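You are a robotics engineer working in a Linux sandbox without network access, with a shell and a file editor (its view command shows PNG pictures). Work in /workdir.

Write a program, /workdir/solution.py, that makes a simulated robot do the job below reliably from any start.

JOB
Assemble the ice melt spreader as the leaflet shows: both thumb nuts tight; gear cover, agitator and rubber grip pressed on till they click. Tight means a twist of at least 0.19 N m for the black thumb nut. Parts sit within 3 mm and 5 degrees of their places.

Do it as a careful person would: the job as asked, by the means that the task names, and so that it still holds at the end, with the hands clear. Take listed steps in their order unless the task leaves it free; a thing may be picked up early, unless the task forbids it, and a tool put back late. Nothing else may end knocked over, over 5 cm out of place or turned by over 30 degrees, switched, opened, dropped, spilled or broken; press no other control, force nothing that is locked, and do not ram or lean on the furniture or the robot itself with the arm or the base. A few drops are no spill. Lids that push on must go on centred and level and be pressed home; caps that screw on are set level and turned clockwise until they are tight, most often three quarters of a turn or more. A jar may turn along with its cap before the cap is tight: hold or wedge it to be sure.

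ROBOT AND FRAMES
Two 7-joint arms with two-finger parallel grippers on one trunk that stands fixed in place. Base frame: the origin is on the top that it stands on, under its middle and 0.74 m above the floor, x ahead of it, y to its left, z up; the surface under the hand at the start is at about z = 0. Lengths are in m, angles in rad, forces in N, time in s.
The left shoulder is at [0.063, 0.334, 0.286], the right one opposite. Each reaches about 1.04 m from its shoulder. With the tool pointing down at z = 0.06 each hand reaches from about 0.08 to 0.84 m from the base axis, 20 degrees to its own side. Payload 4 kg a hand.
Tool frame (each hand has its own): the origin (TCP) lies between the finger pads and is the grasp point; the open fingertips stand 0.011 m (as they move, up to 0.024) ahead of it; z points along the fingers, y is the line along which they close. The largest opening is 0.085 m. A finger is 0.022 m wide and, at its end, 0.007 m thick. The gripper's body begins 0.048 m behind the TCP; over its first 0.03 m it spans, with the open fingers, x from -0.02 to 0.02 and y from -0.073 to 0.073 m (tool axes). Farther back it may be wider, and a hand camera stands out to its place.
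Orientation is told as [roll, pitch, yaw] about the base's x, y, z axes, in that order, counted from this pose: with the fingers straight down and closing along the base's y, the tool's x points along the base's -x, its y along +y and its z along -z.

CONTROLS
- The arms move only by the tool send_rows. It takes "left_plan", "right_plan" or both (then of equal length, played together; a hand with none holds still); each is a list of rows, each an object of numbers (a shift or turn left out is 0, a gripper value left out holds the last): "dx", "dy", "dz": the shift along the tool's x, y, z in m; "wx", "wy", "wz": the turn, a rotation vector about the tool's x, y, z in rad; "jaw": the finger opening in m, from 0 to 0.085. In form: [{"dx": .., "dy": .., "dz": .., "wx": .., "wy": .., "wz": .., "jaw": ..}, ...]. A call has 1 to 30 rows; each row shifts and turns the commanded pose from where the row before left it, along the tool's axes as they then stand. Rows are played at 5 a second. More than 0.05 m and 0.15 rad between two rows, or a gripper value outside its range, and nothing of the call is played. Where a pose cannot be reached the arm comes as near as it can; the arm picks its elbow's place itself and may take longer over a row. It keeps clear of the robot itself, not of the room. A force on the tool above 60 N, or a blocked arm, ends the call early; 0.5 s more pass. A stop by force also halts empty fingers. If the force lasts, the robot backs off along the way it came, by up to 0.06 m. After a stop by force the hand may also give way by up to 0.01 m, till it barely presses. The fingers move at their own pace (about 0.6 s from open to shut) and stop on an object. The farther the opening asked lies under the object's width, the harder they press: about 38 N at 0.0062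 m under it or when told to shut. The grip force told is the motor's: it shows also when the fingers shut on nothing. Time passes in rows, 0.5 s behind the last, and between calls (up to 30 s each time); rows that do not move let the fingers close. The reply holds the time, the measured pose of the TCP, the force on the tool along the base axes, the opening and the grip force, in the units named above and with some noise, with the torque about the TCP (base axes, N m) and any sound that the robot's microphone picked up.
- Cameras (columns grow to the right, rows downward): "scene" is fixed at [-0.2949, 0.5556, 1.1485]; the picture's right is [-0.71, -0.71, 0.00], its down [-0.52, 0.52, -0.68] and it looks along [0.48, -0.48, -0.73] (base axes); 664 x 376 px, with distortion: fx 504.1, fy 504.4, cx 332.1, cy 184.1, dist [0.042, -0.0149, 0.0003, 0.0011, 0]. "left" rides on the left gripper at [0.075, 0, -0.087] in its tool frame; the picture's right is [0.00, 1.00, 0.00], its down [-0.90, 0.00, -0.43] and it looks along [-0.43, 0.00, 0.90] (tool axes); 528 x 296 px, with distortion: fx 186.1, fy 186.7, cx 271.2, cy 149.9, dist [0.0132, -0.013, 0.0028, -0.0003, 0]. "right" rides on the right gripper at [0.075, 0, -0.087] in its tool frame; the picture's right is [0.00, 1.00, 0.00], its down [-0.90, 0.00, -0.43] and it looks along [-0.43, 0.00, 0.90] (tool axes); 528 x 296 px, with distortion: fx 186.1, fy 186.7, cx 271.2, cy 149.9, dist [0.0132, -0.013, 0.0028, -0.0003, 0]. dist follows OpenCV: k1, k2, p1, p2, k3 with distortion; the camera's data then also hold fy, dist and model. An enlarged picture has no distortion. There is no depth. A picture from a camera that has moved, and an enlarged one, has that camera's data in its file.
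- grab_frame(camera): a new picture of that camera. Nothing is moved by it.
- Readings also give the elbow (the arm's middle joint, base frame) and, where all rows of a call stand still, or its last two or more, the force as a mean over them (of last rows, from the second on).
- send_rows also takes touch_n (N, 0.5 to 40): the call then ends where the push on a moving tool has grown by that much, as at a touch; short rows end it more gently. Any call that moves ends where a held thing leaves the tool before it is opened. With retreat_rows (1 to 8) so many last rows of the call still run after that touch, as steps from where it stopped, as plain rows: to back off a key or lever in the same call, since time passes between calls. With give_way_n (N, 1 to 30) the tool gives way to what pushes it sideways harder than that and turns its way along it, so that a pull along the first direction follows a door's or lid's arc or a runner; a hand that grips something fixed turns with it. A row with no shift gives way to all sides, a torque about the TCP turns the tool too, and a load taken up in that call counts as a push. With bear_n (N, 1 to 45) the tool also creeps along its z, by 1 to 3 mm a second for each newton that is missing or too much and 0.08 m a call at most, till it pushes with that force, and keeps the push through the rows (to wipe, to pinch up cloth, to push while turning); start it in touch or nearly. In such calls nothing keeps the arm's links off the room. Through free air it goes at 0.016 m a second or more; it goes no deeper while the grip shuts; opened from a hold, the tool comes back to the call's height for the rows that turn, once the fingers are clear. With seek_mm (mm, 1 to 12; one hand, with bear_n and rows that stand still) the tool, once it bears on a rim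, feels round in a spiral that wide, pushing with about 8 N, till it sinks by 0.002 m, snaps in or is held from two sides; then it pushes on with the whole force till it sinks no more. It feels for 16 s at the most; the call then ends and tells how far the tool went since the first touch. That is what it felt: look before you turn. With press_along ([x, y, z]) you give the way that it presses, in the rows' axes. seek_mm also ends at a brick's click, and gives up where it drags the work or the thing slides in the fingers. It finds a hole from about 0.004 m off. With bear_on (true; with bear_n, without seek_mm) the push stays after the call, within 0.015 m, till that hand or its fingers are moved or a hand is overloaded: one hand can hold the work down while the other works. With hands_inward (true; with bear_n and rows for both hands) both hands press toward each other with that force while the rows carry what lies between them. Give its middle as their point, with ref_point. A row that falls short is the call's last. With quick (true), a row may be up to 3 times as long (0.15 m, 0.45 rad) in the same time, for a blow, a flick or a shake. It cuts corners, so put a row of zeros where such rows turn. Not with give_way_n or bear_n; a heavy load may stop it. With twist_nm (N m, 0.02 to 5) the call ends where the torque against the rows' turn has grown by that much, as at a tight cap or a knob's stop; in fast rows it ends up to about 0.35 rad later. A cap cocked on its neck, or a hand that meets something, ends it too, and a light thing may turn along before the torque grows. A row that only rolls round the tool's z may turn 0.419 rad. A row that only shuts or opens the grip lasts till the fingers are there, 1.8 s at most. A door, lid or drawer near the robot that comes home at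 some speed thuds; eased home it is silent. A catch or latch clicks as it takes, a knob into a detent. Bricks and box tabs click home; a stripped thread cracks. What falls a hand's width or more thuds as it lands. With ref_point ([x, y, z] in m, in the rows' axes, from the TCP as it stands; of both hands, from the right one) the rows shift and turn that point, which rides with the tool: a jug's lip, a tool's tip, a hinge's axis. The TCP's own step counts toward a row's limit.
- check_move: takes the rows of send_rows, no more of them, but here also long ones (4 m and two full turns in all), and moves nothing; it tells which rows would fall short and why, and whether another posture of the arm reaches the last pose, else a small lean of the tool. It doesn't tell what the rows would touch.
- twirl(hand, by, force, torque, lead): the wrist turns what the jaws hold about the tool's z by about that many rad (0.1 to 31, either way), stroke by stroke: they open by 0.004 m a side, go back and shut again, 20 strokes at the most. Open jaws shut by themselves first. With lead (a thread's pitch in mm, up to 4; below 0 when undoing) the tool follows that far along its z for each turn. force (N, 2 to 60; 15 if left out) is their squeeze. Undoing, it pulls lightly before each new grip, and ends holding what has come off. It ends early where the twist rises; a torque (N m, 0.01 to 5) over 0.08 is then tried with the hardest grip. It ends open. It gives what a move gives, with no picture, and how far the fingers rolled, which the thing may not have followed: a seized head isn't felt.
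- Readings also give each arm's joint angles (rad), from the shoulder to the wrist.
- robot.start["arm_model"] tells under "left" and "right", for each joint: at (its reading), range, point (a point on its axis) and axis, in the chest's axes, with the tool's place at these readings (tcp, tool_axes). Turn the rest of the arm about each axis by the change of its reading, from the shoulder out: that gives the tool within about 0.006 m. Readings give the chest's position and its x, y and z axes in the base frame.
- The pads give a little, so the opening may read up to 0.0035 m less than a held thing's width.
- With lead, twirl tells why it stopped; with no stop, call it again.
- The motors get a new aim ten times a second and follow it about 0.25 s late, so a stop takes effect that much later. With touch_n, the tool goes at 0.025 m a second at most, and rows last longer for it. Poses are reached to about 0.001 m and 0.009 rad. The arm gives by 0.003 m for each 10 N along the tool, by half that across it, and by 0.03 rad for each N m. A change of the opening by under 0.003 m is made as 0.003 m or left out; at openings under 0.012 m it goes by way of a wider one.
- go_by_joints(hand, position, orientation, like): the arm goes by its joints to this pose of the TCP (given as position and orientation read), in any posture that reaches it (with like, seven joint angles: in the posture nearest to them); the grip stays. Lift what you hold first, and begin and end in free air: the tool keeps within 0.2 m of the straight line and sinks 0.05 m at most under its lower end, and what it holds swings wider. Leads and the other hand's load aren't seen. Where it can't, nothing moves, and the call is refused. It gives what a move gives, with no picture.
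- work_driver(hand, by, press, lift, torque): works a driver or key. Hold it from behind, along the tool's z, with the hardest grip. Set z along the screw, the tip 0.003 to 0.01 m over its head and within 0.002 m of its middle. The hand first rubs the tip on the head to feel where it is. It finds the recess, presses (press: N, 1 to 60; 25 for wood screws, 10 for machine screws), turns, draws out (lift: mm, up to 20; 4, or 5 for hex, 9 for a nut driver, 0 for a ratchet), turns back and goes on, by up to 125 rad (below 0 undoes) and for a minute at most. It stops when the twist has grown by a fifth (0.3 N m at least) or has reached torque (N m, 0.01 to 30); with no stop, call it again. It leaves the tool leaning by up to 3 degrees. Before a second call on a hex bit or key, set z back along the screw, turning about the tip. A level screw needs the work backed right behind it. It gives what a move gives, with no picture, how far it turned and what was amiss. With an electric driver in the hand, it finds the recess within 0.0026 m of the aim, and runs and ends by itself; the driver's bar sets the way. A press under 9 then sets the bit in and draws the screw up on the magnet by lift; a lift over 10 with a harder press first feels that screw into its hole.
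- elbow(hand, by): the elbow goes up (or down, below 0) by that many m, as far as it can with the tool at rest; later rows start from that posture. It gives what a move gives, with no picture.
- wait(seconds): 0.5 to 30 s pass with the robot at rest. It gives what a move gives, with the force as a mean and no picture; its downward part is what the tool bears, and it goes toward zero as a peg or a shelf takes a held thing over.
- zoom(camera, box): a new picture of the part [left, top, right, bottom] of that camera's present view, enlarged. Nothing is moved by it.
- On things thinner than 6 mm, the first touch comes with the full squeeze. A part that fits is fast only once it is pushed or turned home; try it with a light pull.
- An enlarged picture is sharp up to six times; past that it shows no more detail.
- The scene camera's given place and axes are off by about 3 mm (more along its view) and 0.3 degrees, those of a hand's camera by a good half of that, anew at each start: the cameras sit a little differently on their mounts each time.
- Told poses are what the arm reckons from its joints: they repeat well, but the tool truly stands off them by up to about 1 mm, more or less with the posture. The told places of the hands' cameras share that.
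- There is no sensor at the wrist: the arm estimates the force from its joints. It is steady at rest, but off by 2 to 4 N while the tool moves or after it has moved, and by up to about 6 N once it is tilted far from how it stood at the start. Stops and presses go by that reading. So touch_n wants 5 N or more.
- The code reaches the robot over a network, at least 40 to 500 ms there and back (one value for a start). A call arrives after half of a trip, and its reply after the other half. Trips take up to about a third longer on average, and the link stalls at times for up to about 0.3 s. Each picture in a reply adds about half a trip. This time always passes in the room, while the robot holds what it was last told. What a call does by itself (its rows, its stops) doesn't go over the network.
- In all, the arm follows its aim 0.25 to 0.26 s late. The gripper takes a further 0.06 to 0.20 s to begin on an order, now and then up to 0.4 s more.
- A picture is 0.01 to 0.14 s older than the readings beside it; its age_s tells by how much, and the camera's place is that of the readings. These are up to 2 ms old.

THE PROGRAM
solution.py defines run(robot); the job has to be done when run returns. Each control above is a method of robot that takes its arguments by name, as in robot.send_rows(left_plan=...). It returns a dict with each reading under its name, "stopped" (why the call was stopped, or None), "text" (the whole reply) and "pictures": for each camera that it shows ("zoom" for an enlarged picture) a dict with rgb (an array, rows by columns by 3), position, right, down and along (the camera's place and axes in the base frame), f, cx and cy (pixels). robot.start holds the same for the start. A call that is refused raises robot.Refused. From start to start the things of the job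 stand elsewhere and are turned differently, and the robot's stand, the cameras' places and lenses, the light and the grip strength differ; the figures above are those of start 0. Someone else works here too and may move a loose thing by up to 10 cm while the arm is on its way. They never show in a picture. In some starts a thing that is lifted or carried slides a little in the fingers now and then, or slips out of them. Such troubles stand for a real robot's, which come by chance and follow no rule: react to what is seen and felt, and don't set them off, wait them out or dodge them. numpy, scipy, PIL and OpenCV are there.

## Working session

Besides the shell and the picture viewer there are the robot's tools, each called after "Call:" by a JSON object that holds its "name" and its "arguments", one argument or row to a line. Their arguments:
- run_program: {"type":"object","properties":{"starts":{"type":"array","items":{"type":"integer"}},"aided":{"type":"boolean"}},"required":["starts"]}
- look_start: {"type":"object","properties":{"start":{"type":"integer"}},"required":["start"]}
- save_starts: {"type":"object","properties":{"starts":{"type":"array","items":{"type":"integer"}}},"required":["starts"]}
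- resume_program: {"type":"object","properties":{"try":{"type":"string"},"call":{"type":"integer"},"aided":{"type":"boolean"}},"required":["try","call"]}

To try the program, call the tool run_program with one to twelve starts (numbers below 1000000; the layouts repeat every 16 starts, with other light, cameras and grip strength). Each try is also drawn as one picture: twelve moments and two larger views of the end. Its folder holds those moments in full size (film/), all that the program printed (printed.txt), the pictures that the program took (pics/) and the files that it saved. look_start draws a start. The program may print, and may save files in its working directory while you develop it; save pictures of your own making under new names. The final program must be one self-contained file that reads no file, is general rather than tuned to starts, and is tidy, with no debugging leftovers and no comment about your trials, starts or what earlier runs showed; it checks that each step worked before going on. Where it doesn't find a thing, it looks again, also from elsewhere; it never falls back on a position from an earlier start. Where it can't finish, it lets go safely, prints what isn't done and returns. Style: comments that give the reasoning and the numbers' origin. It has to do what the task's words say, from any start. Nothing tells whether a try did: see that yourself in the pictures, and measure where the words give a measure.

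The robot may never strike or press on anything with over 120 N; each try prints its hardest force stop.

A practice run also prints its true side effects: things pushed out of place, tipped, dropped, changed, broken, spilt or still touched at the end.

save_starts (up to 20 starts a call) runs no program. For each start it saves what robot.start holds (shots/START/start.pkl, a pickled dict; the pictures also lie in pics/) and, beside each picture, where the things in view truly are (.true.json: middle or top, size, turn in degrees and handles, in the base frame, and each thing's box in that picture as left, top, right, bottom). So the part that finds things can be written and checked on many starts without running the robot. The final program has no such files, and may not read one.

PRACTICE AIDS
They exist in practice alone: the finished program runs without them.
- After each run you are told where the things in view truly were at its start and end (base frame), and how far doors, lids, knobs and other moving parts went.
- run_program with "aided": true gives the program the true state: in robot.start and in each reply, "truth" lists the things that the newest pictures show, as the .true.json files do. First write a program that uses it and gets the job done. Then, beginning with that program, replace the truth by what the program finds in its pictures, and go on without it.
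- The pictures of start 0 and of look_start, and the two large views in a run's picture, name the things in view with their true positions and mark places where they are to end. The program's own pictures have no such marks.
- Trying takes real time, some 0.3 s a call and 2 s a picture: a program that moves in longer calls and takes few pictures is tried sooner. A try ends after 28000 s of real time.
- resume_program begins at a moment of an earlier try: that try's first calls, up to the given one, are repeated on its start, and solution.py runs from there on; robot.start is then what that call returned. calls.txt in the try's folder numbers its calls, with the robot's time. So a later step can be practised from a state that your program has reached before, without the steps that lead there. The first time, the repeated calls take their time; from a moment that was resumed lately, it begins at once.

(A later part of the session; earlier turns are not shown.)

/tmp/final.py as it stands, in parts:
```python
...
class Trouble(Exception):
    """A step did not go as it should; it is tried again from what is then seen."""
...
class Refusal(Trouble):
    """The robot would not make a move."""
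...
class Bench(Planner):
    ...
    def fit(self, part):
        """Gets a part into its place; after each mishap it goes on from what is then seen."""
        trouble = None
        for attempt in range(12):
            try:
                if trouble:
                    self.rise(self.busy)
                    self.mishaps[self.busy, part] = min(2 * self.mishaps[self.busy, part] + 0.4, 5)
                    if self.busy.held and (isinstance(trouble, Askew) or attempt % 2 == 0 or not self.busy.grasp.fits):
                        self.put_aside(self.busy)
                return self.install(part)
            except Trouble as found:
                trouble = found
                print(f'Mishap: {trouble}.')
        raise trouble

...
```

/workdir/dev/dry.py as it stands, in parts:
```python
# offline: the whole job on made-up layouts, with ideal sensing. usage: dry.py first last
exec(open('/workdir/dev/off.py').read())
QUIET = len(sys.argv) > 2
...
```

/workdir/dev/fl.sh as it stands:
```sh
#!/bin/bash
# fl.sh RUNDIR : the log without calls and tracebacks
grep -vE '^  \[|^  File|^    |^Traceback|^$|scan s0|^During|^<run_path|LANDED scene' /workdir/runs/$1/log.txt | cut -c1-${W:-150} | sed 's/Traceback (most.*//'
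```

```bash
cd /workdir && grep -n "def better_stand" -A32 src/h_plan.py; dev/fl.sh 101_start399 | grep -E "^==|MISHAP|^n[0-9]+ (body|spreader)|^grip |push" | awk '/^n/ {r=$NF; if (r>1.5 || r<-1.5) print; next} {print}' | cut -c1-140
```

```text
161:    def better_stand(self):
162-        """A hand, a grasp and a pose to push the bare body to, if it stands so close to an arm that a
163-        part is awkward to put in. The smallest push that helps is taken."""
164-        body, others = self.body, [thing for thing in self.known() if thing is not self.body]
165-        cost = self.hardest(body.pose, 9)
166-        if cost < AWKWARD:
167-            return None
168-        takes = [(g.cost + self.passage(h, body.pose @ g.pose, HOVER, body.opening(g), None), h, g)
169-                 for g in body.grasps() for h in self.hands]
170-        pushes = itertools.product(grid(45 * MM, 15 * MM), np.array([0, -25, 25, -50, 50]) * DEG)
171-        best = None
172-        for offset, angle in sorted(pushes, key=lambda push: norm(push[0]) + 0.03 * abs(push[1])):
173-            T = shift(*offset) @ spun(body.pose, angle, body.centre())
174-            swept = np.vstack([apply(between(body.pose, T, share), body.outline) for share in (0.3, 0.6, 1)])
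175-            if cost > EASY and least_distance(others, swept) > 10 * MM:
176-                effort, hand, grasp = min(((c + self.take_cost(h, body, T, g), h, g) for c, h, g in takes), key=FIRST)
177-                found = self.hardest(T, cost - 0.5) if effort < np.inf else cost
178-                if found < cost - 0.5:
179-                    cost, best = found, (hand, grasp, T)
180-        say('stand', cost, best and (best[0].name, f1((best[2] - body.pose)[:2, 3]), wrap(heading(best[2]) - heading(body.pose)) / DEG))  # DEV
181-        return best
== gear spindle: right, tilt 15 cost 1.3
MISHAP the gear spindle is turned 
== gear spindle: right, tilt 0 cost 0.4
== gear crank: right, tilt 1 cost 1.1
== gear cover: carried by right, tilts 15 15 w 22 cost 6.0 to 394 84 lean 0 -> 0
== gear cover: right, tilt 20 cost 1.1
== spinner disc: left, tilt 15 cost 2.5
MISHAP the spinner disc has slipped out 
== spinner disc: carried by left, tilts 18 30 w 20 cost 1.5 to 400 80 lean 13 -> 0
== spinner disc: right, tilt 0 cost 0.1
MISHAP the spinner disc is turned 
== spinner disc: right, tilt 1 cost 0.5
== hopper deck: left, tilt 15 cost 2.2
== black thumb nut: right, tilt 0 cost 1.1
grip 32 idle 0.06 twists 0.26 0.35 0.23 Fz 4
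== black thumb nut: carried by right, tilts 15 15 w 25 cost 1.0 to 400 40 lean 0 -> 0
== black thumb nut: right, tilt 0 cost 1.0
grip 32 idle 0.07 twists 0.10 0.15 0.27 0.31 Fz 6
== flow disc: right, tilt 0 cost 0.7
== agitator: right, tilt 0 cost 0.1
== rubber grip: left, tilt 35 cost 1.0
== hopper: right, tilt 0 cost 0.2
== lump sieve: left, tilt 0 cost 1.3
```

```bash
cd /workdir && for n in 396 406 390; do echo "--- $n"; dev/fl.sh 101_start$n | grep -E "^==|MISHAP|STUCK|REFUSED" | cut -c1-150 | awk '/REFUSED/ {c++; last=$0; next} {if (c) print "   refused x" c ": " last; c=0; print}' | grep -B3 -A1 "finds no"; done; sed -n '/    def follow/,$p' src/e_motion.py
```

```text
--- 396
== black thumb nut: carried by left, tilts 15 15 w 25 cost 1.0 to 400 -40 lean 0 -> 0
   refused x24: REFUSED 1.31 0.88 0.04 1.04 -0.26 1.05 -2.11 -> 1.32 0.93 0.00 1.02 -0.23 1.02 -2.20 : it found no way there; nothing moved
STUCK start 22.1 goal 1.8 spots 9 1.31 0.88 0.04 1.04 -0.26 1.05 -2.11 | 1.32 0.93 0.00 1.02 -0.23 1.02 -2.20 | 0.79 -0.55 -0.00 0.60 0.01 0.40 -0.01
MISHAP the left arm finds no free way 
== black thumb nut: carried by left, tilts 15 15 w 25 cost 1.0 to 400 -40 lean 0 -> 0
STUCK start 29.5 goal 1.8 spots 9 0.00 -0.85 0.00 1.70 -0.00 1.85 -0.01 | 1.32 0.93 0.00 1.02 -0.23 1.02 -2.20 | 0.79 -0.55 -0.00 0.60 0.01 0.40 -0.01
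MISHAP the left arm finds no free way 
== black thumb nut: carried by left, tilts 15 15 w 25 cost 1.0 to 400 -40 lean 0 -> 0
STUCK start 29.5 goal 1.8 spots 9 0.01 -0.85 0.00 1.70 -0.00 1.85 -0.00 | 1.32 0.93 0.00 1.02 -0.23 1.02 -2.20 | 0.79 -0.55 -0.00 0.60 0.01 0.40 -0.01
MISHAP the left arm finds no free way 
== black thumb nut: carried by right, tilts 45 45 w 25 cost 3.0 to 400 -40 lean 0 -> 0
--- 406
== flow disc: right, tilt 15 cost 2.1
   refused x21: REFUSED 1.31 1.02 -0.08 0.81 -0.08 1.09 0.59 -> 1.33 1.02 -0.04 0.82 -0.12 1.09 0.61 : it found no way there; nothing moved
STUCK start 5.4 goal 3.4 spots 4 1.31 1.02 -0.08 0.81 -0.08 1.09 0.59 | 1.35 1.01 0.00 0.83 -0.16 1.08 0.64 | -2.83 0.30 0.07 1.55 -0.02 1.29 0.03
MISHAP the right arm finds no free way 
== flow disc: right, tilt 15 cost 2.5
   refused x3: REFUSED 1.21 0.86 -0.06 0.89 -0.10 1.15 0.55 -> 1.35 1.01 0.00 0.83 -0.16 1.08 0.64 : it found no way there; nothing moved
STUCK start 50.0 goal 3.4 spots 8 1.21 0.86 -0.06 0.89 -0.10 1.15 0.55 | 1.35 1.01 0.00 0.83 -0.16 1.08 0.64 | 1.57 -0.55 0.00 0.61 -0.01 0.39 0.01
MISHAP the right arm finds no free way 
== flow disc: left, tilt 30 cost 3.2
--- 390
== flow disc: right, tilt 15 cost 2.1
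   refused x15: REFUSED 1.28 0.98 -0.08 0.85 -0.09 1.09 0.60 -> 1.34 1.01 0.00 0.83 -0.16 1.08 0.65 : it found no way there; nothing moved
STUCK start 18.4 goal 4.7 spots 8 1.28 0.98 -0.08 0.85 -0.09 1.09 0.60 | 1.34 1.01 0.00 0.83 -0.16 1.08 0.65 | 0.79 -0.55 0.00 0.60 -0.02 0.40 0.01
MISHAP the right arm finds no free way 
== flow disc: right, tilt 15 cost 2.5
   refused x9: REFUSED 1.30 1.00 -0.08 0.85 -0.08 1.07 0.60 -> 1.34 1.01 0.00 0.83 -0.16 1.08 0.65 : it found no way there; nothing moved
STUCK start 8.7 goal 4.7 spots 5 1.30 1.00 -0.08 0.85 -0.08 1.07 0.60 | 1.34 1.01 0.00 0.83 -0.16 1.08 0.65 | -1.23 -0.05 0.07 1.95 0.01 1.24 -0.01
MISHAP the right arm finds no free way 
== flow disc: left, tilt 30 cost 3.2
    def follow(self, path):
        """Goes by the joints through these postures."""
        for end in path:
            # Short legs leave the robot no choice of its own about the way between.
            count = 1 + int(np.abs((end - self.q) * (1, 1, 1, 0.8, 0.6, 0.6, 0.25)).max() / 0.9)
            for q in np.linspace(self.q, end, count + 1)[1:]:
                self.leg(q)

    def leg(self, q, splits=2):
        """Goes to the posture q. Where the robot finds no way there, it often finds one for each half."""
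        goal = self.arm.forward(q)[0]
        angles = Rotation.from_matrix((goal @ DOWN)[:3, :3]).as_euler('xyz')
        try:
            reply = self.call('go_by_joints', hand=self.name, position=goal[:3, 3].tolist(),
                              orientation=angles.tolist(), like=q.tolist())
        except Refusal:
            log('REFUSED', f1(self.q, 1, 2), '->', f1(q, 1, 2), traceback.format_exc().split('refused go_by_joints')[-1].strip()[:200])  # DEV
            if not splits:
                self.refused.append((q, self.other.q))
                raise
            self.leg((self.q + q) / 2, splits - 1)
            return self.leg(q, splits - 1)
        if reply['stopped'] or norm(self.tool[:3, 3] - goal[:3, 3]) > 0.01:
            self.aim = self.tool
            raise Trouble(f'the {self.name} arm was stopped on its way: {reply["stopped"]}')
        self.aim = goal

    def rests(self):
        """Postures with the hand high, all round: from leaning right back to hanging 0.4 m out, and
        stretched upward, which gets an arm past the shelf where its shoulder stands close to the wall."""
        bends = ((-0.85, 1.7, 1.85), (-0.35, 2.1, 1.39), (-0.05, 1.95, 1.24), (0.3, 1.55, 1.29), (-0.55, 0.6, 0.4))
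        return [np.array([azimuth, rise, 0, bend, 0, flex, 0]) * self.arm.signs
                for azimuth in np.arange(-165, 166, 15) * DEG for rise, bend, flex in bends]

    def route(self, goal, other, air=0.02):
        """The shortest chain of postures to goal through free air, with the other arm in posture other."""
        avoid = self.other.balls(other, self.other.width)[1]
        refused = [q for q, theirs in self.refused if norm(theirs - other) < 0.3]

        @functools.lru_cache(None)
        def room(q):
            return self.clearance(np.array(q), self.width, load=self.cargo(), avoid=avoid)

        ends = [(self.arm.forward(q)[0], room(tuple(q))) for q in (self.q, goal)]

        def roomy(q):
            """So much free air; less only close to an end of the way that has less itself."""
            tool = self.arm.forward(q)[0][:3, 3]
            if any(norm(q - bad) < min(0.2, 0.5 * norm(self.q - bad)) for bad in refused):
                return False
            return room(tuple(q)) >= min([air] + [left - 2 * MM + 0.15 * norm(tool - T[:3, 3]) for T, left in ends])

        def free(a, b):
            count = 2 + int(np.abs((b - a) * (0.8, 0.8, 0.5, 0.6, 0.3, 0.3, 0.12)).max() / 0.02)
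            return all(roomy(a + (b - a) * i / count) for i in sorted(range(1, count), key=lambda i: -(i & -i)))

        if norm(goal - self.q) < 0.02 or free(self.q, goal):
            return [goal]
        # Near the ends the hand may have to rise or duck, and a stretched arm has to draw in for that.
        nearby = [self.arm.solve(shift(*back * unit((self.arm.shoulder - T[:3, 3]) * (1, 1, 0)) + z * UP) @ T)
                  for T, _ in ends for back in (0, 0.12, 0.25) for z in (-0.04, 0.05, 0.11, 0.2)]
        nodes = np.array([self.q, goal] + [q for q in nearby + self.rests() if q is not None and roomy(q)])
        lengths = 0.3 + np.linalg.norm((nodes[:, None] - nodes) * (1, 1, 1, 1, 0.5, 0.5, 0.15), axis=2)
        lengths[0, 1], good = np.inf, set()
        # Legs are checked only once the shortest chain uses them.
        for _ in range(500):
            before = dijkstra(lengths, indices=0, return_predecessors=True)[1]
            if before[1] < 0:
                break
            chain = [1]
            while chain[0] != 0:
                chain.insert(0, before[chain[0]])
            for leg in zip(chain, chain[1:]):
                if leg not in good and not free(*nodes[list(leg)]):
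                    lengths[leg] = lengths[leg[::-1]] = np.inf
                    break
                good.add(leg)
            else:
                return list(nodes[chain[1:]])
        return None

    def retreats(self, postures):
        """Where this arm may wait while the other one takes these postures, the best place first.
        None stands for where it is."""
        wanted = np.vstack([self.other.balls(q, WIDE)[1][::2] for q in postures])
        present = self.other.balls(self.other.q, WIDE)[1]

        def room(q):
            """The shoulder cannot get out of the way, so the free space counts only farther out."""
            balls = self.balls(q, self.width)[1]
            return min(gap(balls[3:], wanted), 0.06 + 3 * gap(balls[1:3], wanted))

        # Each arm keeps to its own side, where it is seldom in the way.
        spots = [(min(room(q), 0.16) - 0.1 * abs(q[1] + 0.85) - 0.03 * abs(q[0]) - 0.1 * (abs(q[3]) < 1), q)
                 for q in self.rests() if room(q) > 0.05 and self.clearance(q, self.width, avoid=present) > 0.02]
        # Neighbours tend to fail alike, so only places that differ are kept.
        chosen = []
        for _, q in sorted(spots, key=FIRST, reverse=True):
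            chosen += [q] * all(norm(q - kept) > 0.7 for kept in chosen)
        return [None] * (room(self.q) > 0.09) + chosen[:8]

    def travel(self, T, later=()):
        """Goes to the pose T through free air; the other arm makes way for it and for later poses."""
        wanted = [self.arm.solve(pose) for pose in (T, *later)]
        if wanted[0] is None:
            raise Trouble(f'the {self.name} arm cannot reach its goal')
        # Once it carries a part, no other hand can go in its stead, so in the end less air has to do.
        for attempt, air in enumerate([0.02, 0.02] + [0.01] * bool(self.held)):
            for spot in self.other.retreats([q for q in wanted if q is not None]):
                mine = self.route(wanted[0], self.other.q if spot is None else spot, air)
                theirs = [] if spot is None or mine is None else self.other.route(spot, self.q)
                if mine is not None and theirs is not None:
                    # The robot has its own idea of a free way; where it refuses one, the next is tried.
                    with contextlib.suppress(Refusal):
                        self.other.follow(theirs)
                        return self.follow(mine)
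            # The arms may block each other; then this one draws in first.
            paths = (self.route(spot, self.other.q) for spot in self.retreats([self.other.q]) if spot is not None)
            self.follow([] if attempt else next(filter(None, paths), []))
        stuck(self, wanted)  # DEV
        raise Trouble(f'the {self.name} arm finds no free way')


def strain(hand, q):
    """A cost for postures near the ends of the joints' ranges, or with the arm stretched or folded."""
    free = np.minimum(q - hand.arm.limits[:, 0], hand.arm.limits[:, 1] - q)
    return float(6 * np.sum(np.maximum(0.6 - free, 0) ** 2) + 0.5 * (abs(q[3]) - 1.7) ** 2)


def zoom_box(camera, points, border):
    """The part of the camera's view that holds these points; beyond six times it gains no detail."""
    pixels = camera.project(np.atleast_2d(points))
    low, high = np.clip(pixels.min(0), 0, camera.size), np.clip(pixels.max(0), 0, camera.size)
    span = high - low + 2 * border / camera.pixel(np.mean(np.atleast_2d(points), axis=0))
    half = camera.size / 2 * np.clip((span / camera.size).max(), 1 / 6, 0.98)
    middle = np.clip((low + high) / 2, half, camera.size - half)
    return np.r_[middle - half, middle + half].tolist()
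```

```bash
cd /workdir && grep -n "Refusal" src/*.py && python3 - <<'EOF'
import sys; sys.path.insert(0,'/workdir/dev'); from ed import *
sub('e', '''raise Trouble(f'the {self.name} arm finds no free way')''', '''raise Refusal(f'the {self.name} arm finds no free way')''')
sub('i', '''                    self.mishaps[self.busy, part] = min(2 * self.mishaps[self.busy, part] + 0.4, 5)
''', '''                    # Each mishap makes the other hand likelier to be chosen; most of all a way that is barred.
                    blame = 2 * self.mishaps[self.busy, part] + (1.6 if isinstance(trouble, Refusal) else 0.4)
                    self.mishaps[self.busy, part] = min(blame, 5)
''')
EOF
python3 dev/final.py | tail -1; sed -n 1,300p solution.py
```

```text
src/e_motion.py:13:class Refusal(Trouble):
src/e_motion.py:114:            raise Refusal(f'the {self.name} arm refused {control}: {refusal}') from None
src/e_motion.py:300:        except Refusal:
src/e_motion.py:398:                    with contextlib.suppress(Refusal):
2732 lines; 0 over 120
"""Assembles the ice melt spreader in the order of its leaflet.

The things are found with the hands' cameras: patches of colour suggest where each one lies, and a model
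of its edges is then fitted to enlarged pictures. For each part a hand and a grasp are chosen that have
room both on the table and at the seat. On the way there the part and the assembly are measured anew,
since either may have moved; the part is threaded over its shaft or posts by touch, pressed till it clicks
or screwed down till the twist is reached, and looked at once more after the fingers have opened.

Each check that fails raises Trouble. The hand then rises out of its work and the step starts over from
what is seen, so a part that has been moved, has slid or has fallen is simply found and taken again.

The sections, each of which builds on those before it: poses, shapes, the parts, fitting shapes to
pictures, the robot's own geometry, moving, how each part is taken, finding things, choosing hands and
grasps, and putting the parts in.
"""

import collections
import contextlib
import copy
import functools
import itertools
import operator

import cv2
import numpy as np
from scipy.sparse.csgraph import dijkstra
from scipy.spatial.distance import cdist
from scipy.spatial.transform import Rotation

MM = 0.001
DEG = np.pi / 180
UP = np.array([0.0, 0.0, 1.0])
FIRST = operator.itemgetter(0)


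# ---------------------------------------------------------------- poses
# A pose is a 4 x 4 matrix; lengths are in metres unless they are marked MM.

def pose(rotation=None, position=(0, 0, 0)):
    T = np.eye(4)
    if rotation is not None:
        T[:3, :3] = rotation
    T[:3, 3] = position
    return T


def shift(x=0.0, y=0.0, z=0.0):
    return pose(None, (x, y, z))


def turn(x=0.0, y=0.0, z=0.0):
    """The pose that turns by this rotation vector."""
    return pose(cv2.Rodrigues(np.array([x, y, z], float))[0])


def inv(T):
    return pose(T[:3, :3].T, -T[:3, :3].T @ T[:3, 3])


def apply(T, points):
    return np.asarray(points, float) @ T[:3, :3].T + T[:3, 3]


def rotvec(T):
    return Rotation.from_matrix(T[:3, :3]).as_rotvec()


def norm(v):
    return float(np.linalg.norm(v))


def unit(v):
    return v / (np.linalg.norm(v, axis=-1, keepdims=True) + 1e-12)


def wrap(angle, period=2 * np.pi):
    return (angle + period / 2) % period - period / 2


def heading(T):
    """The direction of a pose's x axis, seen from above."""
    return float(np.arctan2(T[1, 0], T[0, 0]))


def bearing(T):
    """The direction of a pose's z axis, seen from above."""
    return float(np.arctan2(T[1, 2], T[0, 2]))


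def roll(T):
    """How far a pose that leans is turned about its own z axis; at zero its x axis points downward."""
    return float(np.arctan2(T[2, 1], -T[2, 0]))


def lean(T):
    """The angle between a pose's z axis and the vertical."""
    return float(np.arccos(np.clip(T[2, 2], -1, 1)))


def upright(x, y, yaw=0.0, z=0.0):
    return shift(x, y, z) @ turn(z=yaw)


def nudge(T, twist, frame):
    """T, shifted along and turned about the axes of frame (three shifts, three turns)."""
    return frame @ shift(*twist[:3]) @ turn(*twist[3:]) @ inv(frame) @ T


def raised(T, height):
    return shift(z=height) @ T


def spun(T, angle, centre):
    """T, turned about the vertical through centre."""
    return nudge(T, (0, 0, 0, 0, 0, angle), shift(*centre))


def between(A, B, share):
    """The pose that lies this share of the way from A to B."""
    T = A @ turn(*(share * rotvec(inv(A) @ B)))
    T[:3, 3] = A[:3, 3] + share * (B[:3, 3] - A[:3, 3])
    return T


# ---------------------------------------------------------------- shapes

class Shape:
    """A rigid thing made of tubes along its z axis and of boxes, given in millimetres.

    The solids tell what the thing hides and what it fills; the edges are what is looked for
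    in pictures."""

    def __init__(self, spacing=2.0):
        self.spacing = spacing
        self.tubes = np.zeros((0, 6))       # x, y, z0, z1, outer radius, inner radius
        self.boxes = np.zeros((0, 2, 3))    # lower and upper corner
        self.points = np.zeros((0, 3))
        self.tangents = np.zeros((0, 3))
        self.rounds = []                    # round walls, whose outline depends on the viewpoint

    def _edge(self, points, tangents):
        self.points = np.vstack([self.points, points * MM])
        self.tangents = np.vstack([self.tangents, unit(tangents)])

    def _along(self, length):
        count = max(2, int(length / self.spacing))
        return (np.arange(count) + 0.5) / count

    def line(self, a, b):
        a, b = np.array(a, float), np.array(b, float)
        share = self._along(norm(b - a))[:, None]
        self._edge(a + share * (b - a), np.tile(b - a, (len(share), 1)))
        return self

    def loop(self, x0, x1, y0, y1, z, trim=0.0):
        """A level rectangle of edges that leaves out its rounded corners."""
        for y in (y0, y1):
            self.line((x0 + trim, y, z), (x1 - trim, y, z))
        for x in (x0, x1):
            self.line((x, y0 + trim, z), (x, y1 - trim, z))
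        return self

    def ring(self, r, z, at=(0, 0)):
        a = 2 * np.pi * self._along(max(2 * np.pi * r, 20 * self.spacing))
        c, s = np.cos(a), np.sin(a)
        self._edge(np.c_[at[0] + r * c, at[1] + r * s, z + 0 * a], np.c_[-s, c, 0 * a])
        return self

    def teeth(self, count, root, tip, faces):
        """The outlines of a gear's teeth on the faces at these heights, and their tips between two faces."""
        for a in np.arange(count) * 2 * np.pi / count:
            corners = apply(turn(z=a), [(root, -1.6, 0), (tip, -0.75, 0), (tip, 0.75, 0), (root, 1.6, 0)])
            for z, i in itertools.product(faces, range(3)):
                self.line(corners[i] + z * UP, corners[i + 1] + z * UP)
            for corner in corners[1:3] if len(faces) == 2 else ():
                self.line(corner + faces[0] * UP, corner + faces[1] * UP)
        return self

    def tube(self, r, z0, z1, at=(0, 0), hole=0.0, top=None, wall=True):
        """A cylinder or, with another radius at the top, a cone; a cone is filled with slices."""
        top = r if top is None else top
        levels = np.linspace(0, 1, 2 + int(abs(top - r) / 3))
        for lo, hi in zip(levels, levels[1:]):
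            outer = r + (top - r) * (lo if top > r else hi)
            inner = hole and hole + outer - r
            row = [*at, z0 + lo * (z1 - z0), z0 + hi * (z1 - z0), outer, inner]
            self.tubes = np.vstack([self.tubes, np.array(row) * MM])
        if wall:
            self.rounds.append((np.array(at) * MM, z0 * MM, z1 * MM, r * MM, top * MM, self._along(z1 - z0)))
        return self

    def box(self, x0, x1, y0, y1, z0, z1):
        corners = np.sort([[x0, y0, z0], [x1, y1, z1]], axis=0) * MM
        self.boxes = np.concatenate([self.boxes, corners[None]])
        return self

    def edges(self, eye):
        """Edge points and their directions for a viewer at eye, all in the shape's own frame."""
        points, tangents = [self.points], [self.tangents]
        for at, z0, z1, r0, r1, share in self.rounds:
            d = eye[:2] - at
            reach = r0 + (r1 - r0) * (eye[2] - z0) / (z1 - z0)
            if abs(reach) > 0.95 * norm(d):
                continue
            for side in (-1, 1):
                a = np.arctan2(d[1], d[0]) + side * np.arccos(reach / norm(d))
                out = np.array([np.cos(a), np.sin(a)])
                lo, hi = np.r_[at + r0 * out, z0], np.r_[at + r1 * out, z1]
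                points.append(lo + share[:, None] * (hi - lo))
                tangents.append(np.tile(unit(hi - lo), (len(share), 1)))
        return np.vstack(points), np.vstack(tangents)

    def hides(self, points, eye, grow=-0.4 * MM):
        """Which lines of sight from points to eye pass through the solids, grown by so much."""
        p, d = points[:, None, :], (eye - points)[:, None, :] + 1e-12
        hidden = np.zeros(len(points), bool)
        if len(self.boxes):
            a, b = (self.boxes[:, 0] - grow - p) / d, (self.boxes[:, 1] + grow - p) / d
            enter, leave = np.minimum(a, b).max(2), np.maximum(a, b).min(2)
            hidden |= (np.maximum(enter, 0) < np.minimum(leave, 1)).any(1)
        if len(self.tubes):
            x, y, z0, z1, outer, inner = self.tubes.T
            a, b = (z0 - grow - p[..., 2]) / d[..., 2], (z1 + grow - p[..., 2]) / d[..., 2]
            enter, leave = np.maximum(np.minimum(a, b), 0), np.minimum(np.maximum(a, b), 1)
            px, py, dx, dy = p[..., 0] - x, p[..., 1] - y, d[..., 0], d[..., 1]

            def radius(t):
                return np.hypot(px + t * dx, py + t * dy)

            nearest = np.clip(-(px * dx + py * dy) / (dx * dx + dy * dy), enter, leave)
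            farthest = np.maximum(radius(enter), radius(leave))
            hidden |= ((enter < leave) & (radius(nearest) < outer + grow)
                       & ((farthest > inner - grow) | (inner == 0))).any(1)
        return hidden

    def distance(self, points):
        """How far points lie from the solids (zero inside them)."""
        p = points[:, None, :]
        best = np.full(len(points), np.inf)
        if len(self.boxes):
            out = np.maximum(np.maximum(self.boxes[:, 0] - p, p - self.boxes[:, 1]), 0)
            best = np.sqrt((out * out).sum(2).min(1))
        if len(self.tubes):
            x, y, z0, z1, outer, inner = self.tubes.T
            r = np.hypot(p[..., 0] - x, p[..., 1] - y)
            across = np.maximum(np.maximum(r - outer, inner - r), 0)
            along = np.maximum(np.maximum(z0 - p[..., 2], p[..., 2] - z1), 0)
            best = np.minimum(best, np.hypot(across, along).min(1))
        return best

    def solids(self):
        """For each solid, some points on its outside."""
        a = np.arange(12) * np.pi / 6
        return [np.array(list(itertools.product(*box.T))) for box in self.boxes] + [
            np.vstack([np.c_[x + r * np.cos(a), y + r * np.sin(a), z + 0 * a]
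                       for z in np.linspace(z0, z1, 2 + int((z1 - z0) / 0.02))]) for x, y, z0, z1, r, _ in self.tubes]

    def outline(self):
        """Some points spread over the shape's outside."""
        points = np.vstack(self.solids())
        return points[np.unique(np.round(points / (8 * MM)), axis=0, return_index=True)[1]]


class Group:
    """Several shapes that are treated as one, each at its pose, which may also flatten it."""

    def __init__(self, members):
        self.members = [(shape, T, np.linalg.inv(T)) for shape, T in members]

    def edges(self, eye):
        found = [(shape.edges(apply(back, eye)), T) for shape, T, back in self.members]
        return np.vstack([apply(T, p) for (p, _), T in found]), np.vstack([t @ T[:3, :3].T for (_, t), T in found])

    def hides(self, points, eye, grow=-0.4 * MM):
        hidden = np.zeros(len(points), bool)
        for shape, _, back in self.members:
            hidden[~hidden] = shape.hides(apply(back, points[~hidden]), apply(back, eye), grow)
        return hidden

    def distance(self, points):
        return np.min([shape.distance(apply(back, points)) for shape, _, back in self.members], axis=0)

    def outline(self):
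        return np.vstack([apply(T, shape.outline()) for shape, T, _ in self.members])


# ---------------------------------------------------------------- the parts
# Sizes in millimetres, measured on the parts. The body's origin is on the table under the spindle's
# bushing; its x axis points to the crank. A part that stands has its origin at its foot.

POSTS = [(-52, -40), (-52, 40), (52, -40), (52, 40)]
STUDS = [(-52, -40), (52, 40)]
GRIP_POST = (-104, 0)


def body_shape():
    s = Shape(2.5).box(-63, 71, -49, 49, 1, 21).box(-123, -63, -18, 18, 1, 21)
    for at in POSTS:
        s.tube(5.8, 50, 110, at).tube(6.5, 21, 50, at, wall=False).ring(5.8, 110, at)
        if at in STUDS:
```

```bash
cd /workdir && sed -n 313,660p solution.py
```

```text
    return s.tube(7.8, 21, 35, hole=4.6, wall=False).ring(7.8, 35).ring(5.3, 35)


def spindle_shape(faces=(19,)):
    """The teeth are outlined on these faces of the gear; the lower one shows only while the spindle lies."""
    s = Shape(2.0).tube(3.95, 19, 114).tube(3.95, 0, 10).tube(10, 10, 19, wall=False).ring(3.9, 19.2)
    s.tube(3.95, 114, 117, top=2.8, wall=False).ring(4, 114).ring(2.8, 117)
    s.spacing = 0.8 * max(len(faces), 1)
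    s.teeth(12, 9.9, 12.6, faces)
    return s.ring(3.9, 0).tube(11.5, 10, 19, wall=False) if len(faces) > 1 else s


def crank_shape():
    """z runs along the axle from the gear's outer face, x along the arm to the knob."""
    s = Shape(1.5).tube(19.8, 0, 5.1, wall=False).tube(4, 5.5, 62)
    s.tube(6.9, 14, 19).ring(6.9, 14).ring(6.9, 19).tube(6.9, 26, 47).ring(6.7, 26).ring(6.7, 46.8)
    s.box(-5.5, 41, -5.4, 5.4, 62, 66).line((-5.5, -4, 63), (-5.5, 4, 63))
    for y, z in itertools.product((-5.3, 5.3), (62.4, 65.6)):
        s.line((-4, y, z), (28, y, z))
    return s.tube(7.6, 69, 88, (36, 0)).tube(7.6, 88, 91, (36, 0), top=5.6).ring(5.6, 91, (36, 0))


def cover_shape():
    """Its origin lies under the boss; the slot for the crank's axle is on +x."""
    s = Shape(2.0).box(-29, 43.4, -34, 34, 24, 26).loop(-29, 43.4, -34, 34, 25.8, 2).loop(-29, 43.4, -34, 34, 0, 2)
    s.box(-29, -27, -34, 34, 0, 26).box(41.4, 43.4, -34, 34, 0, 26)
    s.box(-29, 43.4, 32, 34, 0, 26).box(-29, 43.4, -34, -32, 0, 26)
    for x, y in itertools.product((-28.8, 43.2), (-33.8, 33.8)):
        s.line((x, y, 1), (x, y, 25))
    return s.tube(10.9, 26, 36, hole=4.5).ring(10.8, 35.8).ring(4.8, 35.8)


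def spinner_shape():
    s = Shape(2.0).tube(44, 0, 2.5, wall=False).ring(44, 2.3)
    s.tube(10, 2.5, 22, hole=4.3).ring(9.9, 21.8).ring(4.3, 22)
    s.box(-43.5, 43.5, -1, 1, 2, 10.5).box(-1, 1, -43.5, 43.5, 2, 10.5)
    for a, b in itertools.product((-1, 1), (-1, 1)):
        s.line((12 * a, b, 10.5), (43 * a, b, 10.5)).line((b, 12 * a, 10.5), (b, 43 * a, 10.5))
    return s


def deck_shape():
    s = Shape(2.5).box(-62, 62, -50, 50, 0, 4).loop(-62, 62, -50, 50, 3.8, 8)
    s.tube(28.5, 4, 17, hole=26).ring(28.6, 16.8).ring(26, 16.8).ring(4.8, 4.2)
    for at in POSTS:
        s.ring(4.55, 4.2, at)
    return s


def nut_shape():
    """The brass insert shows from below only."""
    return Shape(1.0).tube(12.4, 0, 15, hole=4).ring(12.4, 14.8).ring(4.3, 15).ring(12.1, 0).ring(7.6, 0).ring(4, 0)


def flow_disc_shape():
    s = Shape(1.5).tube(25, 0, 3, wall=False).ring(25.1, 2.8).ring(4.85, 3, (0, 17)).ring(4.85, 3, (0, -17))
    return s.tube(8.3, 3, 19, hole=4.3).ring(8.3, 18.8).ring(4.5, 19)


def agitator_shape():
    """Its bore shows from below only."""
    s = Shape(1.0).tube(8.4, 0, 18).ring(8.1, 17.7).ring(8.4, 0.3).ring(4.2, 0).box(-22, 22, -1.5, 1.5, 0.5, 7.2)
    for a, y, z in itertools.product((-1, 1), (-1.5, 1.5), (0.8, 7.1)):
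        s.line((10 * a, y, z), (21.5 * a, y, z)).line((22 * a, 0, z), (22 * a, y, z))
    return s


def grip_shape():
    """Its origin is the middle of the open end."""
    s = Shape(2.0).tube(14.7, 0, 86.2, hole=10).tube(14.3, 86.2, 89.5, top=11.6)
    return s.ring(14.4, 0).ring(10, 0).ring(14.3, 86.2).ring(11.6, 89.4)


def hopper_shape():
    s = Shape(3.0).tube(32, 0, 14, hole=29.3).tube(32, 14, 54.5, hole=29.3, top=62).tube(62, 54.5, 80, hole=59)
    return s.ring(61.9, 79.9).ring(58.9, 80).ring(58.6, 58.2).ring(53.8, 58).ring(32.1, 0).ring(29.4, 0)


def sieve_shape():
    s = Shape(3.0).tube(58, 0, 3, hole=53, wall=False).tube(8, 4, 24).ring(7.8, 23.8)
    for r in (58.1, 52.7, 42.9, 40.9, 31.9, 30, 20.8):
        s.ring(r, 3.6)
    for a, side in itertools.product(np.arange(12) * np.pi / 6, (-1, 1)):
        s.line(*apply(turn(z=a), [(22, side, 3.6), (52, side, 3.6)]))
    return s


def holder_shape():
    s = Shape(2.0).box(-28, 28, -28, 28, 0, 15).loop(-27.8, 27.8, -27.8, 27.8, 14.8, 2).loop(-28, 28, -28, 28, 0, 2)
    for x, y in itertools.product((-27.8, 27.8), repeat=2):
        s.line((x, y, 1), (x, y, 14))
    return s


def rest_shape():
    """The crank's axle lies along x in the notches of the two uprights."""
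    s = Shape(2.0).box(-27, 27, -26, 26, 0, 4).loop(-27, 27, -26, 26, 4, 1)
    for x, y in itertools.product((-9, 21.3), (-1, 1)):
        s.box(x - 2.3, x + 2.3, 5 * y, 16 * y, 4, 54).box(x - 2.3, x + 2.3, 0, 5 * y, 4, 46)
        s.loop(x - 2.3, x + 2.3, 5.5 * y, 16 * y, 54).line((x - 2.3, 16 * y, 6), (x - 2.3, 16 * y, 53))
        s.line((x + 2.3, 16 * y, 6), (x + 2.3, 16 * y, 53))
    return s


def leaflet_shape():
    """The leaflet's board leans back along +x; it is filled with steps that stay just behind its face."""
    s = Shape(12.0).line((-95, -210, 3), (-95, 210, 3)).line((48, -210, 264), (48, 210, 264))
    for x in np.arange(-92, 50, 10):
        s.box(x, 97, -208, 208, 0, (x + 95) * 1.8)
    return s.line((-95, -210, 3), (48, -210, 264)).line((-95, 210, 3), (48, 210, 264))


def trunk_shape():
    """The robot's middle post, in the base frame: a foot, a plate and a pole that leans backward."""
    s = Shape().tube(54, 0, 60).box(-110, 55, -26, 26, 60, 112)
    for z in range(100, 900, 50):
        s.tube(28, z, z + 50, (-20 - 0.25 * (z - 75), 0))
    return s


# ---------------------------------------------------------------- fitting shapes to pictures

EDGE_FLOOR = 0.008      # tone step per pixel that the cameras' grain alone does not reach
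SURE = 0.5              # share of its edges that a shape must show to count as seen; chance gives up to 0.4


class Camera:
    """A pinhole camera (x right, y down, z ahead) with the shapes that ride in front of it."""

    def __init__(self, T, f, centre, size, screens=()):
        self.pose, self.f, self.screens = T, float(f), list(screens)
        self.centre, self.size = np.array(centre, float), np.array(size)

    @property
    def eye(self):
        return self.pose[:3, 3]

    def project(self, points):
        local = (points - self.eye) @ self.pose[:3, :3]
        return self.centre + self.f * local[..., :2] / np.maximum(local[..., 2:], 1e-3)

    def pixel(self, point):
        """The width of a pixel at this point."""
        return max((point - self.eye) @ self.pose[:3, 2], 0.02) / self.f

    def on_level(self, pixels, z):
        """Where the rays through pixels meet the level z."""
        rays = (np.atleast_2d(pixels) - self.centre) / self.f
        rays = np.c_[rays, np.ones(len(rays))] @ self.pose[:3, :3].T
        return self.eye + rays * (z - self.eye[2]) / np.minimum(rays[:, 2:], -1e-3)

    def inside(self, pixels, border=3):
        return ((pixels >= border) & (pixels <= self.size - 1 - border)).all(-1)

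    def clear(self, points, others=()):
        """Which points lie in the picture with neither the robot nor other things before them."""
        seen = self.inside(self.project(points))
        for shape, T in [*self.screens, *others]:
            back = inv(T)
            seen[seen] = ~shape.hides(apply(back, points[seen]), apply(back, self.eye), 0.7 * MM)
        return seen

    def edges(self, shape, T, others=()):
        """The shape's visible edge points (own frame), their pixels and their normals in the picture."""
        eye = apply(inv(T), self.eye)
        points, tangents = shape.edges(eye)
        world = apply(T, points)
        pixels = self.project(world)
        run = self.project(apply(T, points + 0.1 * MM * tangents)) - pixels
        # An edge that runs along the line of sight has no direction in the picture.
        seen = np.linalg.norm(run, axis=1) > 0.25 * 0.1 * MM / self.pixel(T[:3, 3])
        seen &= self.clear(world, others)
        seen[seen] = ~shape.hides(points[seen], eye)
        run = unit(run[seen])
        return points[seen], pixels[seen], np.c_[-run[:, 1], run[:, 0]]


class View(Camera):
    """One picture without distortion, taken from the pose T or else from where the robot tells."""

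    def __init__(self, picture, T=None, screens=()):
        if T is None:
            axes = np.array([picture['right'], picture['down'], picture['along']], float).T
            T = pose(Rotation.from_matrix(axes).as_matrix(), picture['position'])
        self.rgb = np.ascontiguousarray(picture['rgb'])
        # cx and cy count from a pixel's corner, OpenCV from its middle.
        cx, cy, f = picture['cx'] - 0.5, picture['cy'] - 0.5, picture['f']
        super().__init__(T, f, (cx, cy), self.rgb.shape[1::-1], screens)
        if 'dist' in picture:
            own, plain = (np.array([[f, 0, cx], [0, fy, cy], [0, 0, 1.0]]) for fy in (picture.get('fy', f), f))
            maps = cv2.initUndistortRectifyMap(own, np.array(picture['dist'], float), None, plain,
                                               self.rgb.shape[1::-1], cv2.CV_32FC1)
            self.rgb = cv2.remap(self.rgb, *maps, cv2.INTER_LINEAR, borderMode=cv2.BORDER_REPLICATE)
        # The square root gives edges on black parts a fair weight beside those on bright ones.
        self.tone = cv2.GaussianBlur(np.sqrt(self.rgb.astype(np.float32) / 255), (0, 0), 0.8)
        self._slopes = {}

    def bare(self):
        """The same picture for finding the part in the hand, which then is no screen."""
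        view = copy.copy(self)
        view.screens = self.screens[:1]
        return view

    def slopes(self, blur):
        """For eight directions, how much each pixel looks like an edge (0 to 1), spread by blur pixels."""
        blur = round(2 ** (round(2 * np.log2(max(blur, 0.7))) / 2), 2)
        if blur not in self._slopes:
            gx, gy = (cv2.Sobel(self.tone, -1, *order, scale=1 / 8) for order in ((1, 0), (0, 1)))
            maps = []
            for a in np.arange(8) * np.pi / 8:
                across = np.linalg.norm(gx * np.cos(a) + gy * np.sin(a), axis=2)
                lengthwise = np.linalg.norm(gy * np.cos(a) - gx * np.sin(a), axis=2)
                strength = np.maximum(across - 1.5 * lengthwise, 0).astype(np.float32)
                strength = strength / (strength + 2 * EDGE_FLOOR)
                maps.append(np.pad(cv2.GaussianBlur(strength, (0, 0), blur)[1:-1, 1:-1], 1))
            self._slopes[blur] = np.array(maps)
        return self._slopes[blur]

    def nearest_edges(self, pixels, normals, reach):
        """Along each normal: the offset in pixels of the likeliest edge within reach, and its strength."""
        steps = np.arange(-np.ceil(2 * reach) - 2, np.ceil(2 * reach) + 3) / 2
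        profile = 0
        for side in (-1.5, 0, 1.5):
            at = (pixels + side * normals[:, ::-1] * (1, -1))[:, None] + steps[:, None] * normals[:, None]
            profile = profile + cv2.remap(self.tone, at.astype(np.float32), None, cv2.INTER_LINEAR,
                                          borderMode=cv2.BORDER_REPLICATE) / 3
        slope = np.linalg.norm(profile[:, 2:] - profile[:, :-2], axis=2)
        before, here, after = slope[:, :-2], slope[:, 1:-1], slope[:, 2:]
        steps = steps[2:-2]
        merit = (here >= before) * (here > after) * here / (here + 3 * EDGE_FLOOR)
        merit = merit * np.exp(-(steps / reach) ** 2)
        best = np.arange(len(pixels)), merit.argmax(1)
        bend = np.minimum(before[best] - 2 * here[best] + after[best], -1e-6)
        offset = steps[best[1]] + np.clip(0.25 * (before[best] - after[best]) / bend, -0.25, 0.25)
        return offset, here[best] * (merit[best] > 0)


def twist_rows(view, world, normals, frame):
    """How far each point moves along its normal in the picture for a small twist about frame."""
    local = (world - view.eye) @ view.pose[:3, :3]
    pull = np.c_[normals, -(normals * local[:, :2]).sum(1) / local[:, 2]] * view.f / local[:, 2:]
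    pull = pull @ view.pose[:3, :3].T
    return np.c_[pull @ frame[:3, :3], np.cross(world - frame[:3, 3], pull) @ frame[:3, :3]]


def matches(view, shape, T, reach, others=()):
    """Edge points (base frame), normals, offsets to the edges found and weights, within reach metres."""
    points, pixels, normals = view.edges(shape, T, others)
    if len(points) == 0:
        return points, normals, np.zeros(0), np.zeros(0)
    reach = max(reach / view.pixel(T[:3, 3]), 1.5)
    offset, strength = view.nearest_edges(pixels, normals, reach)
    weight = (strength > EDGE_FLOOR) * strength / (strength + 3 * EDGE_FLOOR) / (1 + (2.5 * offset / reach) ** 2)
    return apply(T, points), normals, offset, weight


def trust(view, weight, T, reach):
    """Weights for a fit. Neighbouring edge points share their errors (bevels, shading), so a whole
    picture counts as some 25 measurements of 0.2 mm each, and as less while the match is rough."""
    return weight * 25 / (weight.sum() + 25) * (view.pixel(T[:3, 3]) / max(0.2 * MM, reach / 8)) ** 2


def refine(views, shape, T, freedom, frame=None, others=(), reach=2 * MM):
    """The pose near T at which the shape's edges lie on those in the views.

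    freedom tells how far the thing may be off in each of the six ways of frame (by default the
    base axes, set at the thing); 0 locks a way."""
    frame = shift(*T[:3, 3]) if frame is None else frame
    freedom = np.array(freedom, float)
    twist, start = np.zeros(6), T
    for step in np.geomspace(reach, min(reach, 0.6 * MM), 6).tolist() + [min(reach, 0.6 * MM)] * 2:
        lhs, rhs = np.eye(6), -twist
        for view in views:
            world, normals, offset, weight = matches(view, shape, T, step, others)
            rows = twist_rows(view, world, normals, frame) * freedom
            weight = trust(view, weight, T, step)
            lhs = lhs + rows.T @ (rows * weight[:, None])
            rhs = rhs + rows.T @ (offset * weight)
        twist = twist + np.linalg.solve(lhs, rhs)
        T = nudge(start, twist * freedom, frame)
    return T


def support(views, shape, T, others=()):
    """The share of the shape's visible edge points that have an edge right on them, and their number."""
    good = total = 0
    for view in views:
        _, _, offset, weight = matches(view, shape, T, 1.0 * MM, others)
        good += np.sum((weight > 0) & (np.abs(offset) < max(1.0, 0.5 * MM / view.pixel(T[:3, 3]))))
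        total += len(offset)
    return good / max(total, 1), total


def evidence(views, shape, T, others=()):
    """The edge points seen, less those missed. Unlike the share, it favours the pose that explains more."""
    share, count = support(views, shape, T, others)
    return (2 * share - 1.1) * count


def sweep(views, shape, guesses, shifts, step, others=(), keep=3):
    """The best few poses, with their scores, among all guesses tried with all shifts (spaced by step)."""
    found = []
    for T in guesses:
        score, count = np.zeros(len(shifts)), 0
        for view in views:
            points, _, normals = view.edges(shape, T, others)
            few = slice(None, None, 1 + len(points) // 250)
            points, normals = apply(T, points[few]), normals[few]
            way = np.round(np.arctan2(normals[:, 1], normals[:, 0]) / (np.pi / 8)).astype(int) % 8
            pixels = np.round(view.project(points[None] + shifts[:, None])).astype(int)
            pixels = np.clip(pixels, 0, view.size - 1)
            score += view.slopes(0.5 * step / view.pixel(T[:3, 3]))[way, pixels[..., 1], pixels[..., 0]].sum(1)
            count += len(points)
        found.append((score.max() / (count + 20), shift(*shifts[score.argmax()]) @ T))
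    return sorted(found, key=FIRST, reverse=True)[:keep]


def best_fit(views, shape, guesses, freedom, frame, others, reach=2 * MM):
    """The best of the guesses once refined, as (share of edges seen, pose). frame gives a pose's pivot."""
    found = []
    for guess in guesses:
        T = refine(views, shape, guess, freedom, frame(guess), others, reach)
        share, count = support(views, shape, T, others)
        found.append((share * count / (count + 5), T))
    return max(found, key=FIRST)


def locate(views, shape, T, freedom, frame, radius, spins=(0.0,), others=()):
    """The best fit within radius of T, turned by about one of the spins."""
    step = max(radius / 8, 1.5 * MM)
    guesses = [spun(T, angle, frame(T)[:3, 3]) for angle in spins]
    found = sweep(views, shape, guesses, grid(radius, step), step, others, 2)
    return best_fit(views, shape, [T] + [guess for _, guess in found], freedom, frame, others, max(step, 2 * MM))


def grid(radius, step, axes=np.eye(3)[:2]):
    """Shifts along the axes, spaced by step, within radius."""
    ticks = np.arange(-int(radius / step), int(radius / step) + 1) * step
    shifts = np.array(list(itertools.product(ticks, repeat=len(axes)))) @ np.array(axes)
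    return shifts[np.linalg.norm(shifts, axis=1) <= radius * 1.001]


# ---------------------------------------------------------------- the robot's own geometry

DOWN = pose(np.diag([-1.0, 1.0, -1.0]))     # the tool's axes at orientation [0, 0, 0]
WIDE = 0.085
```

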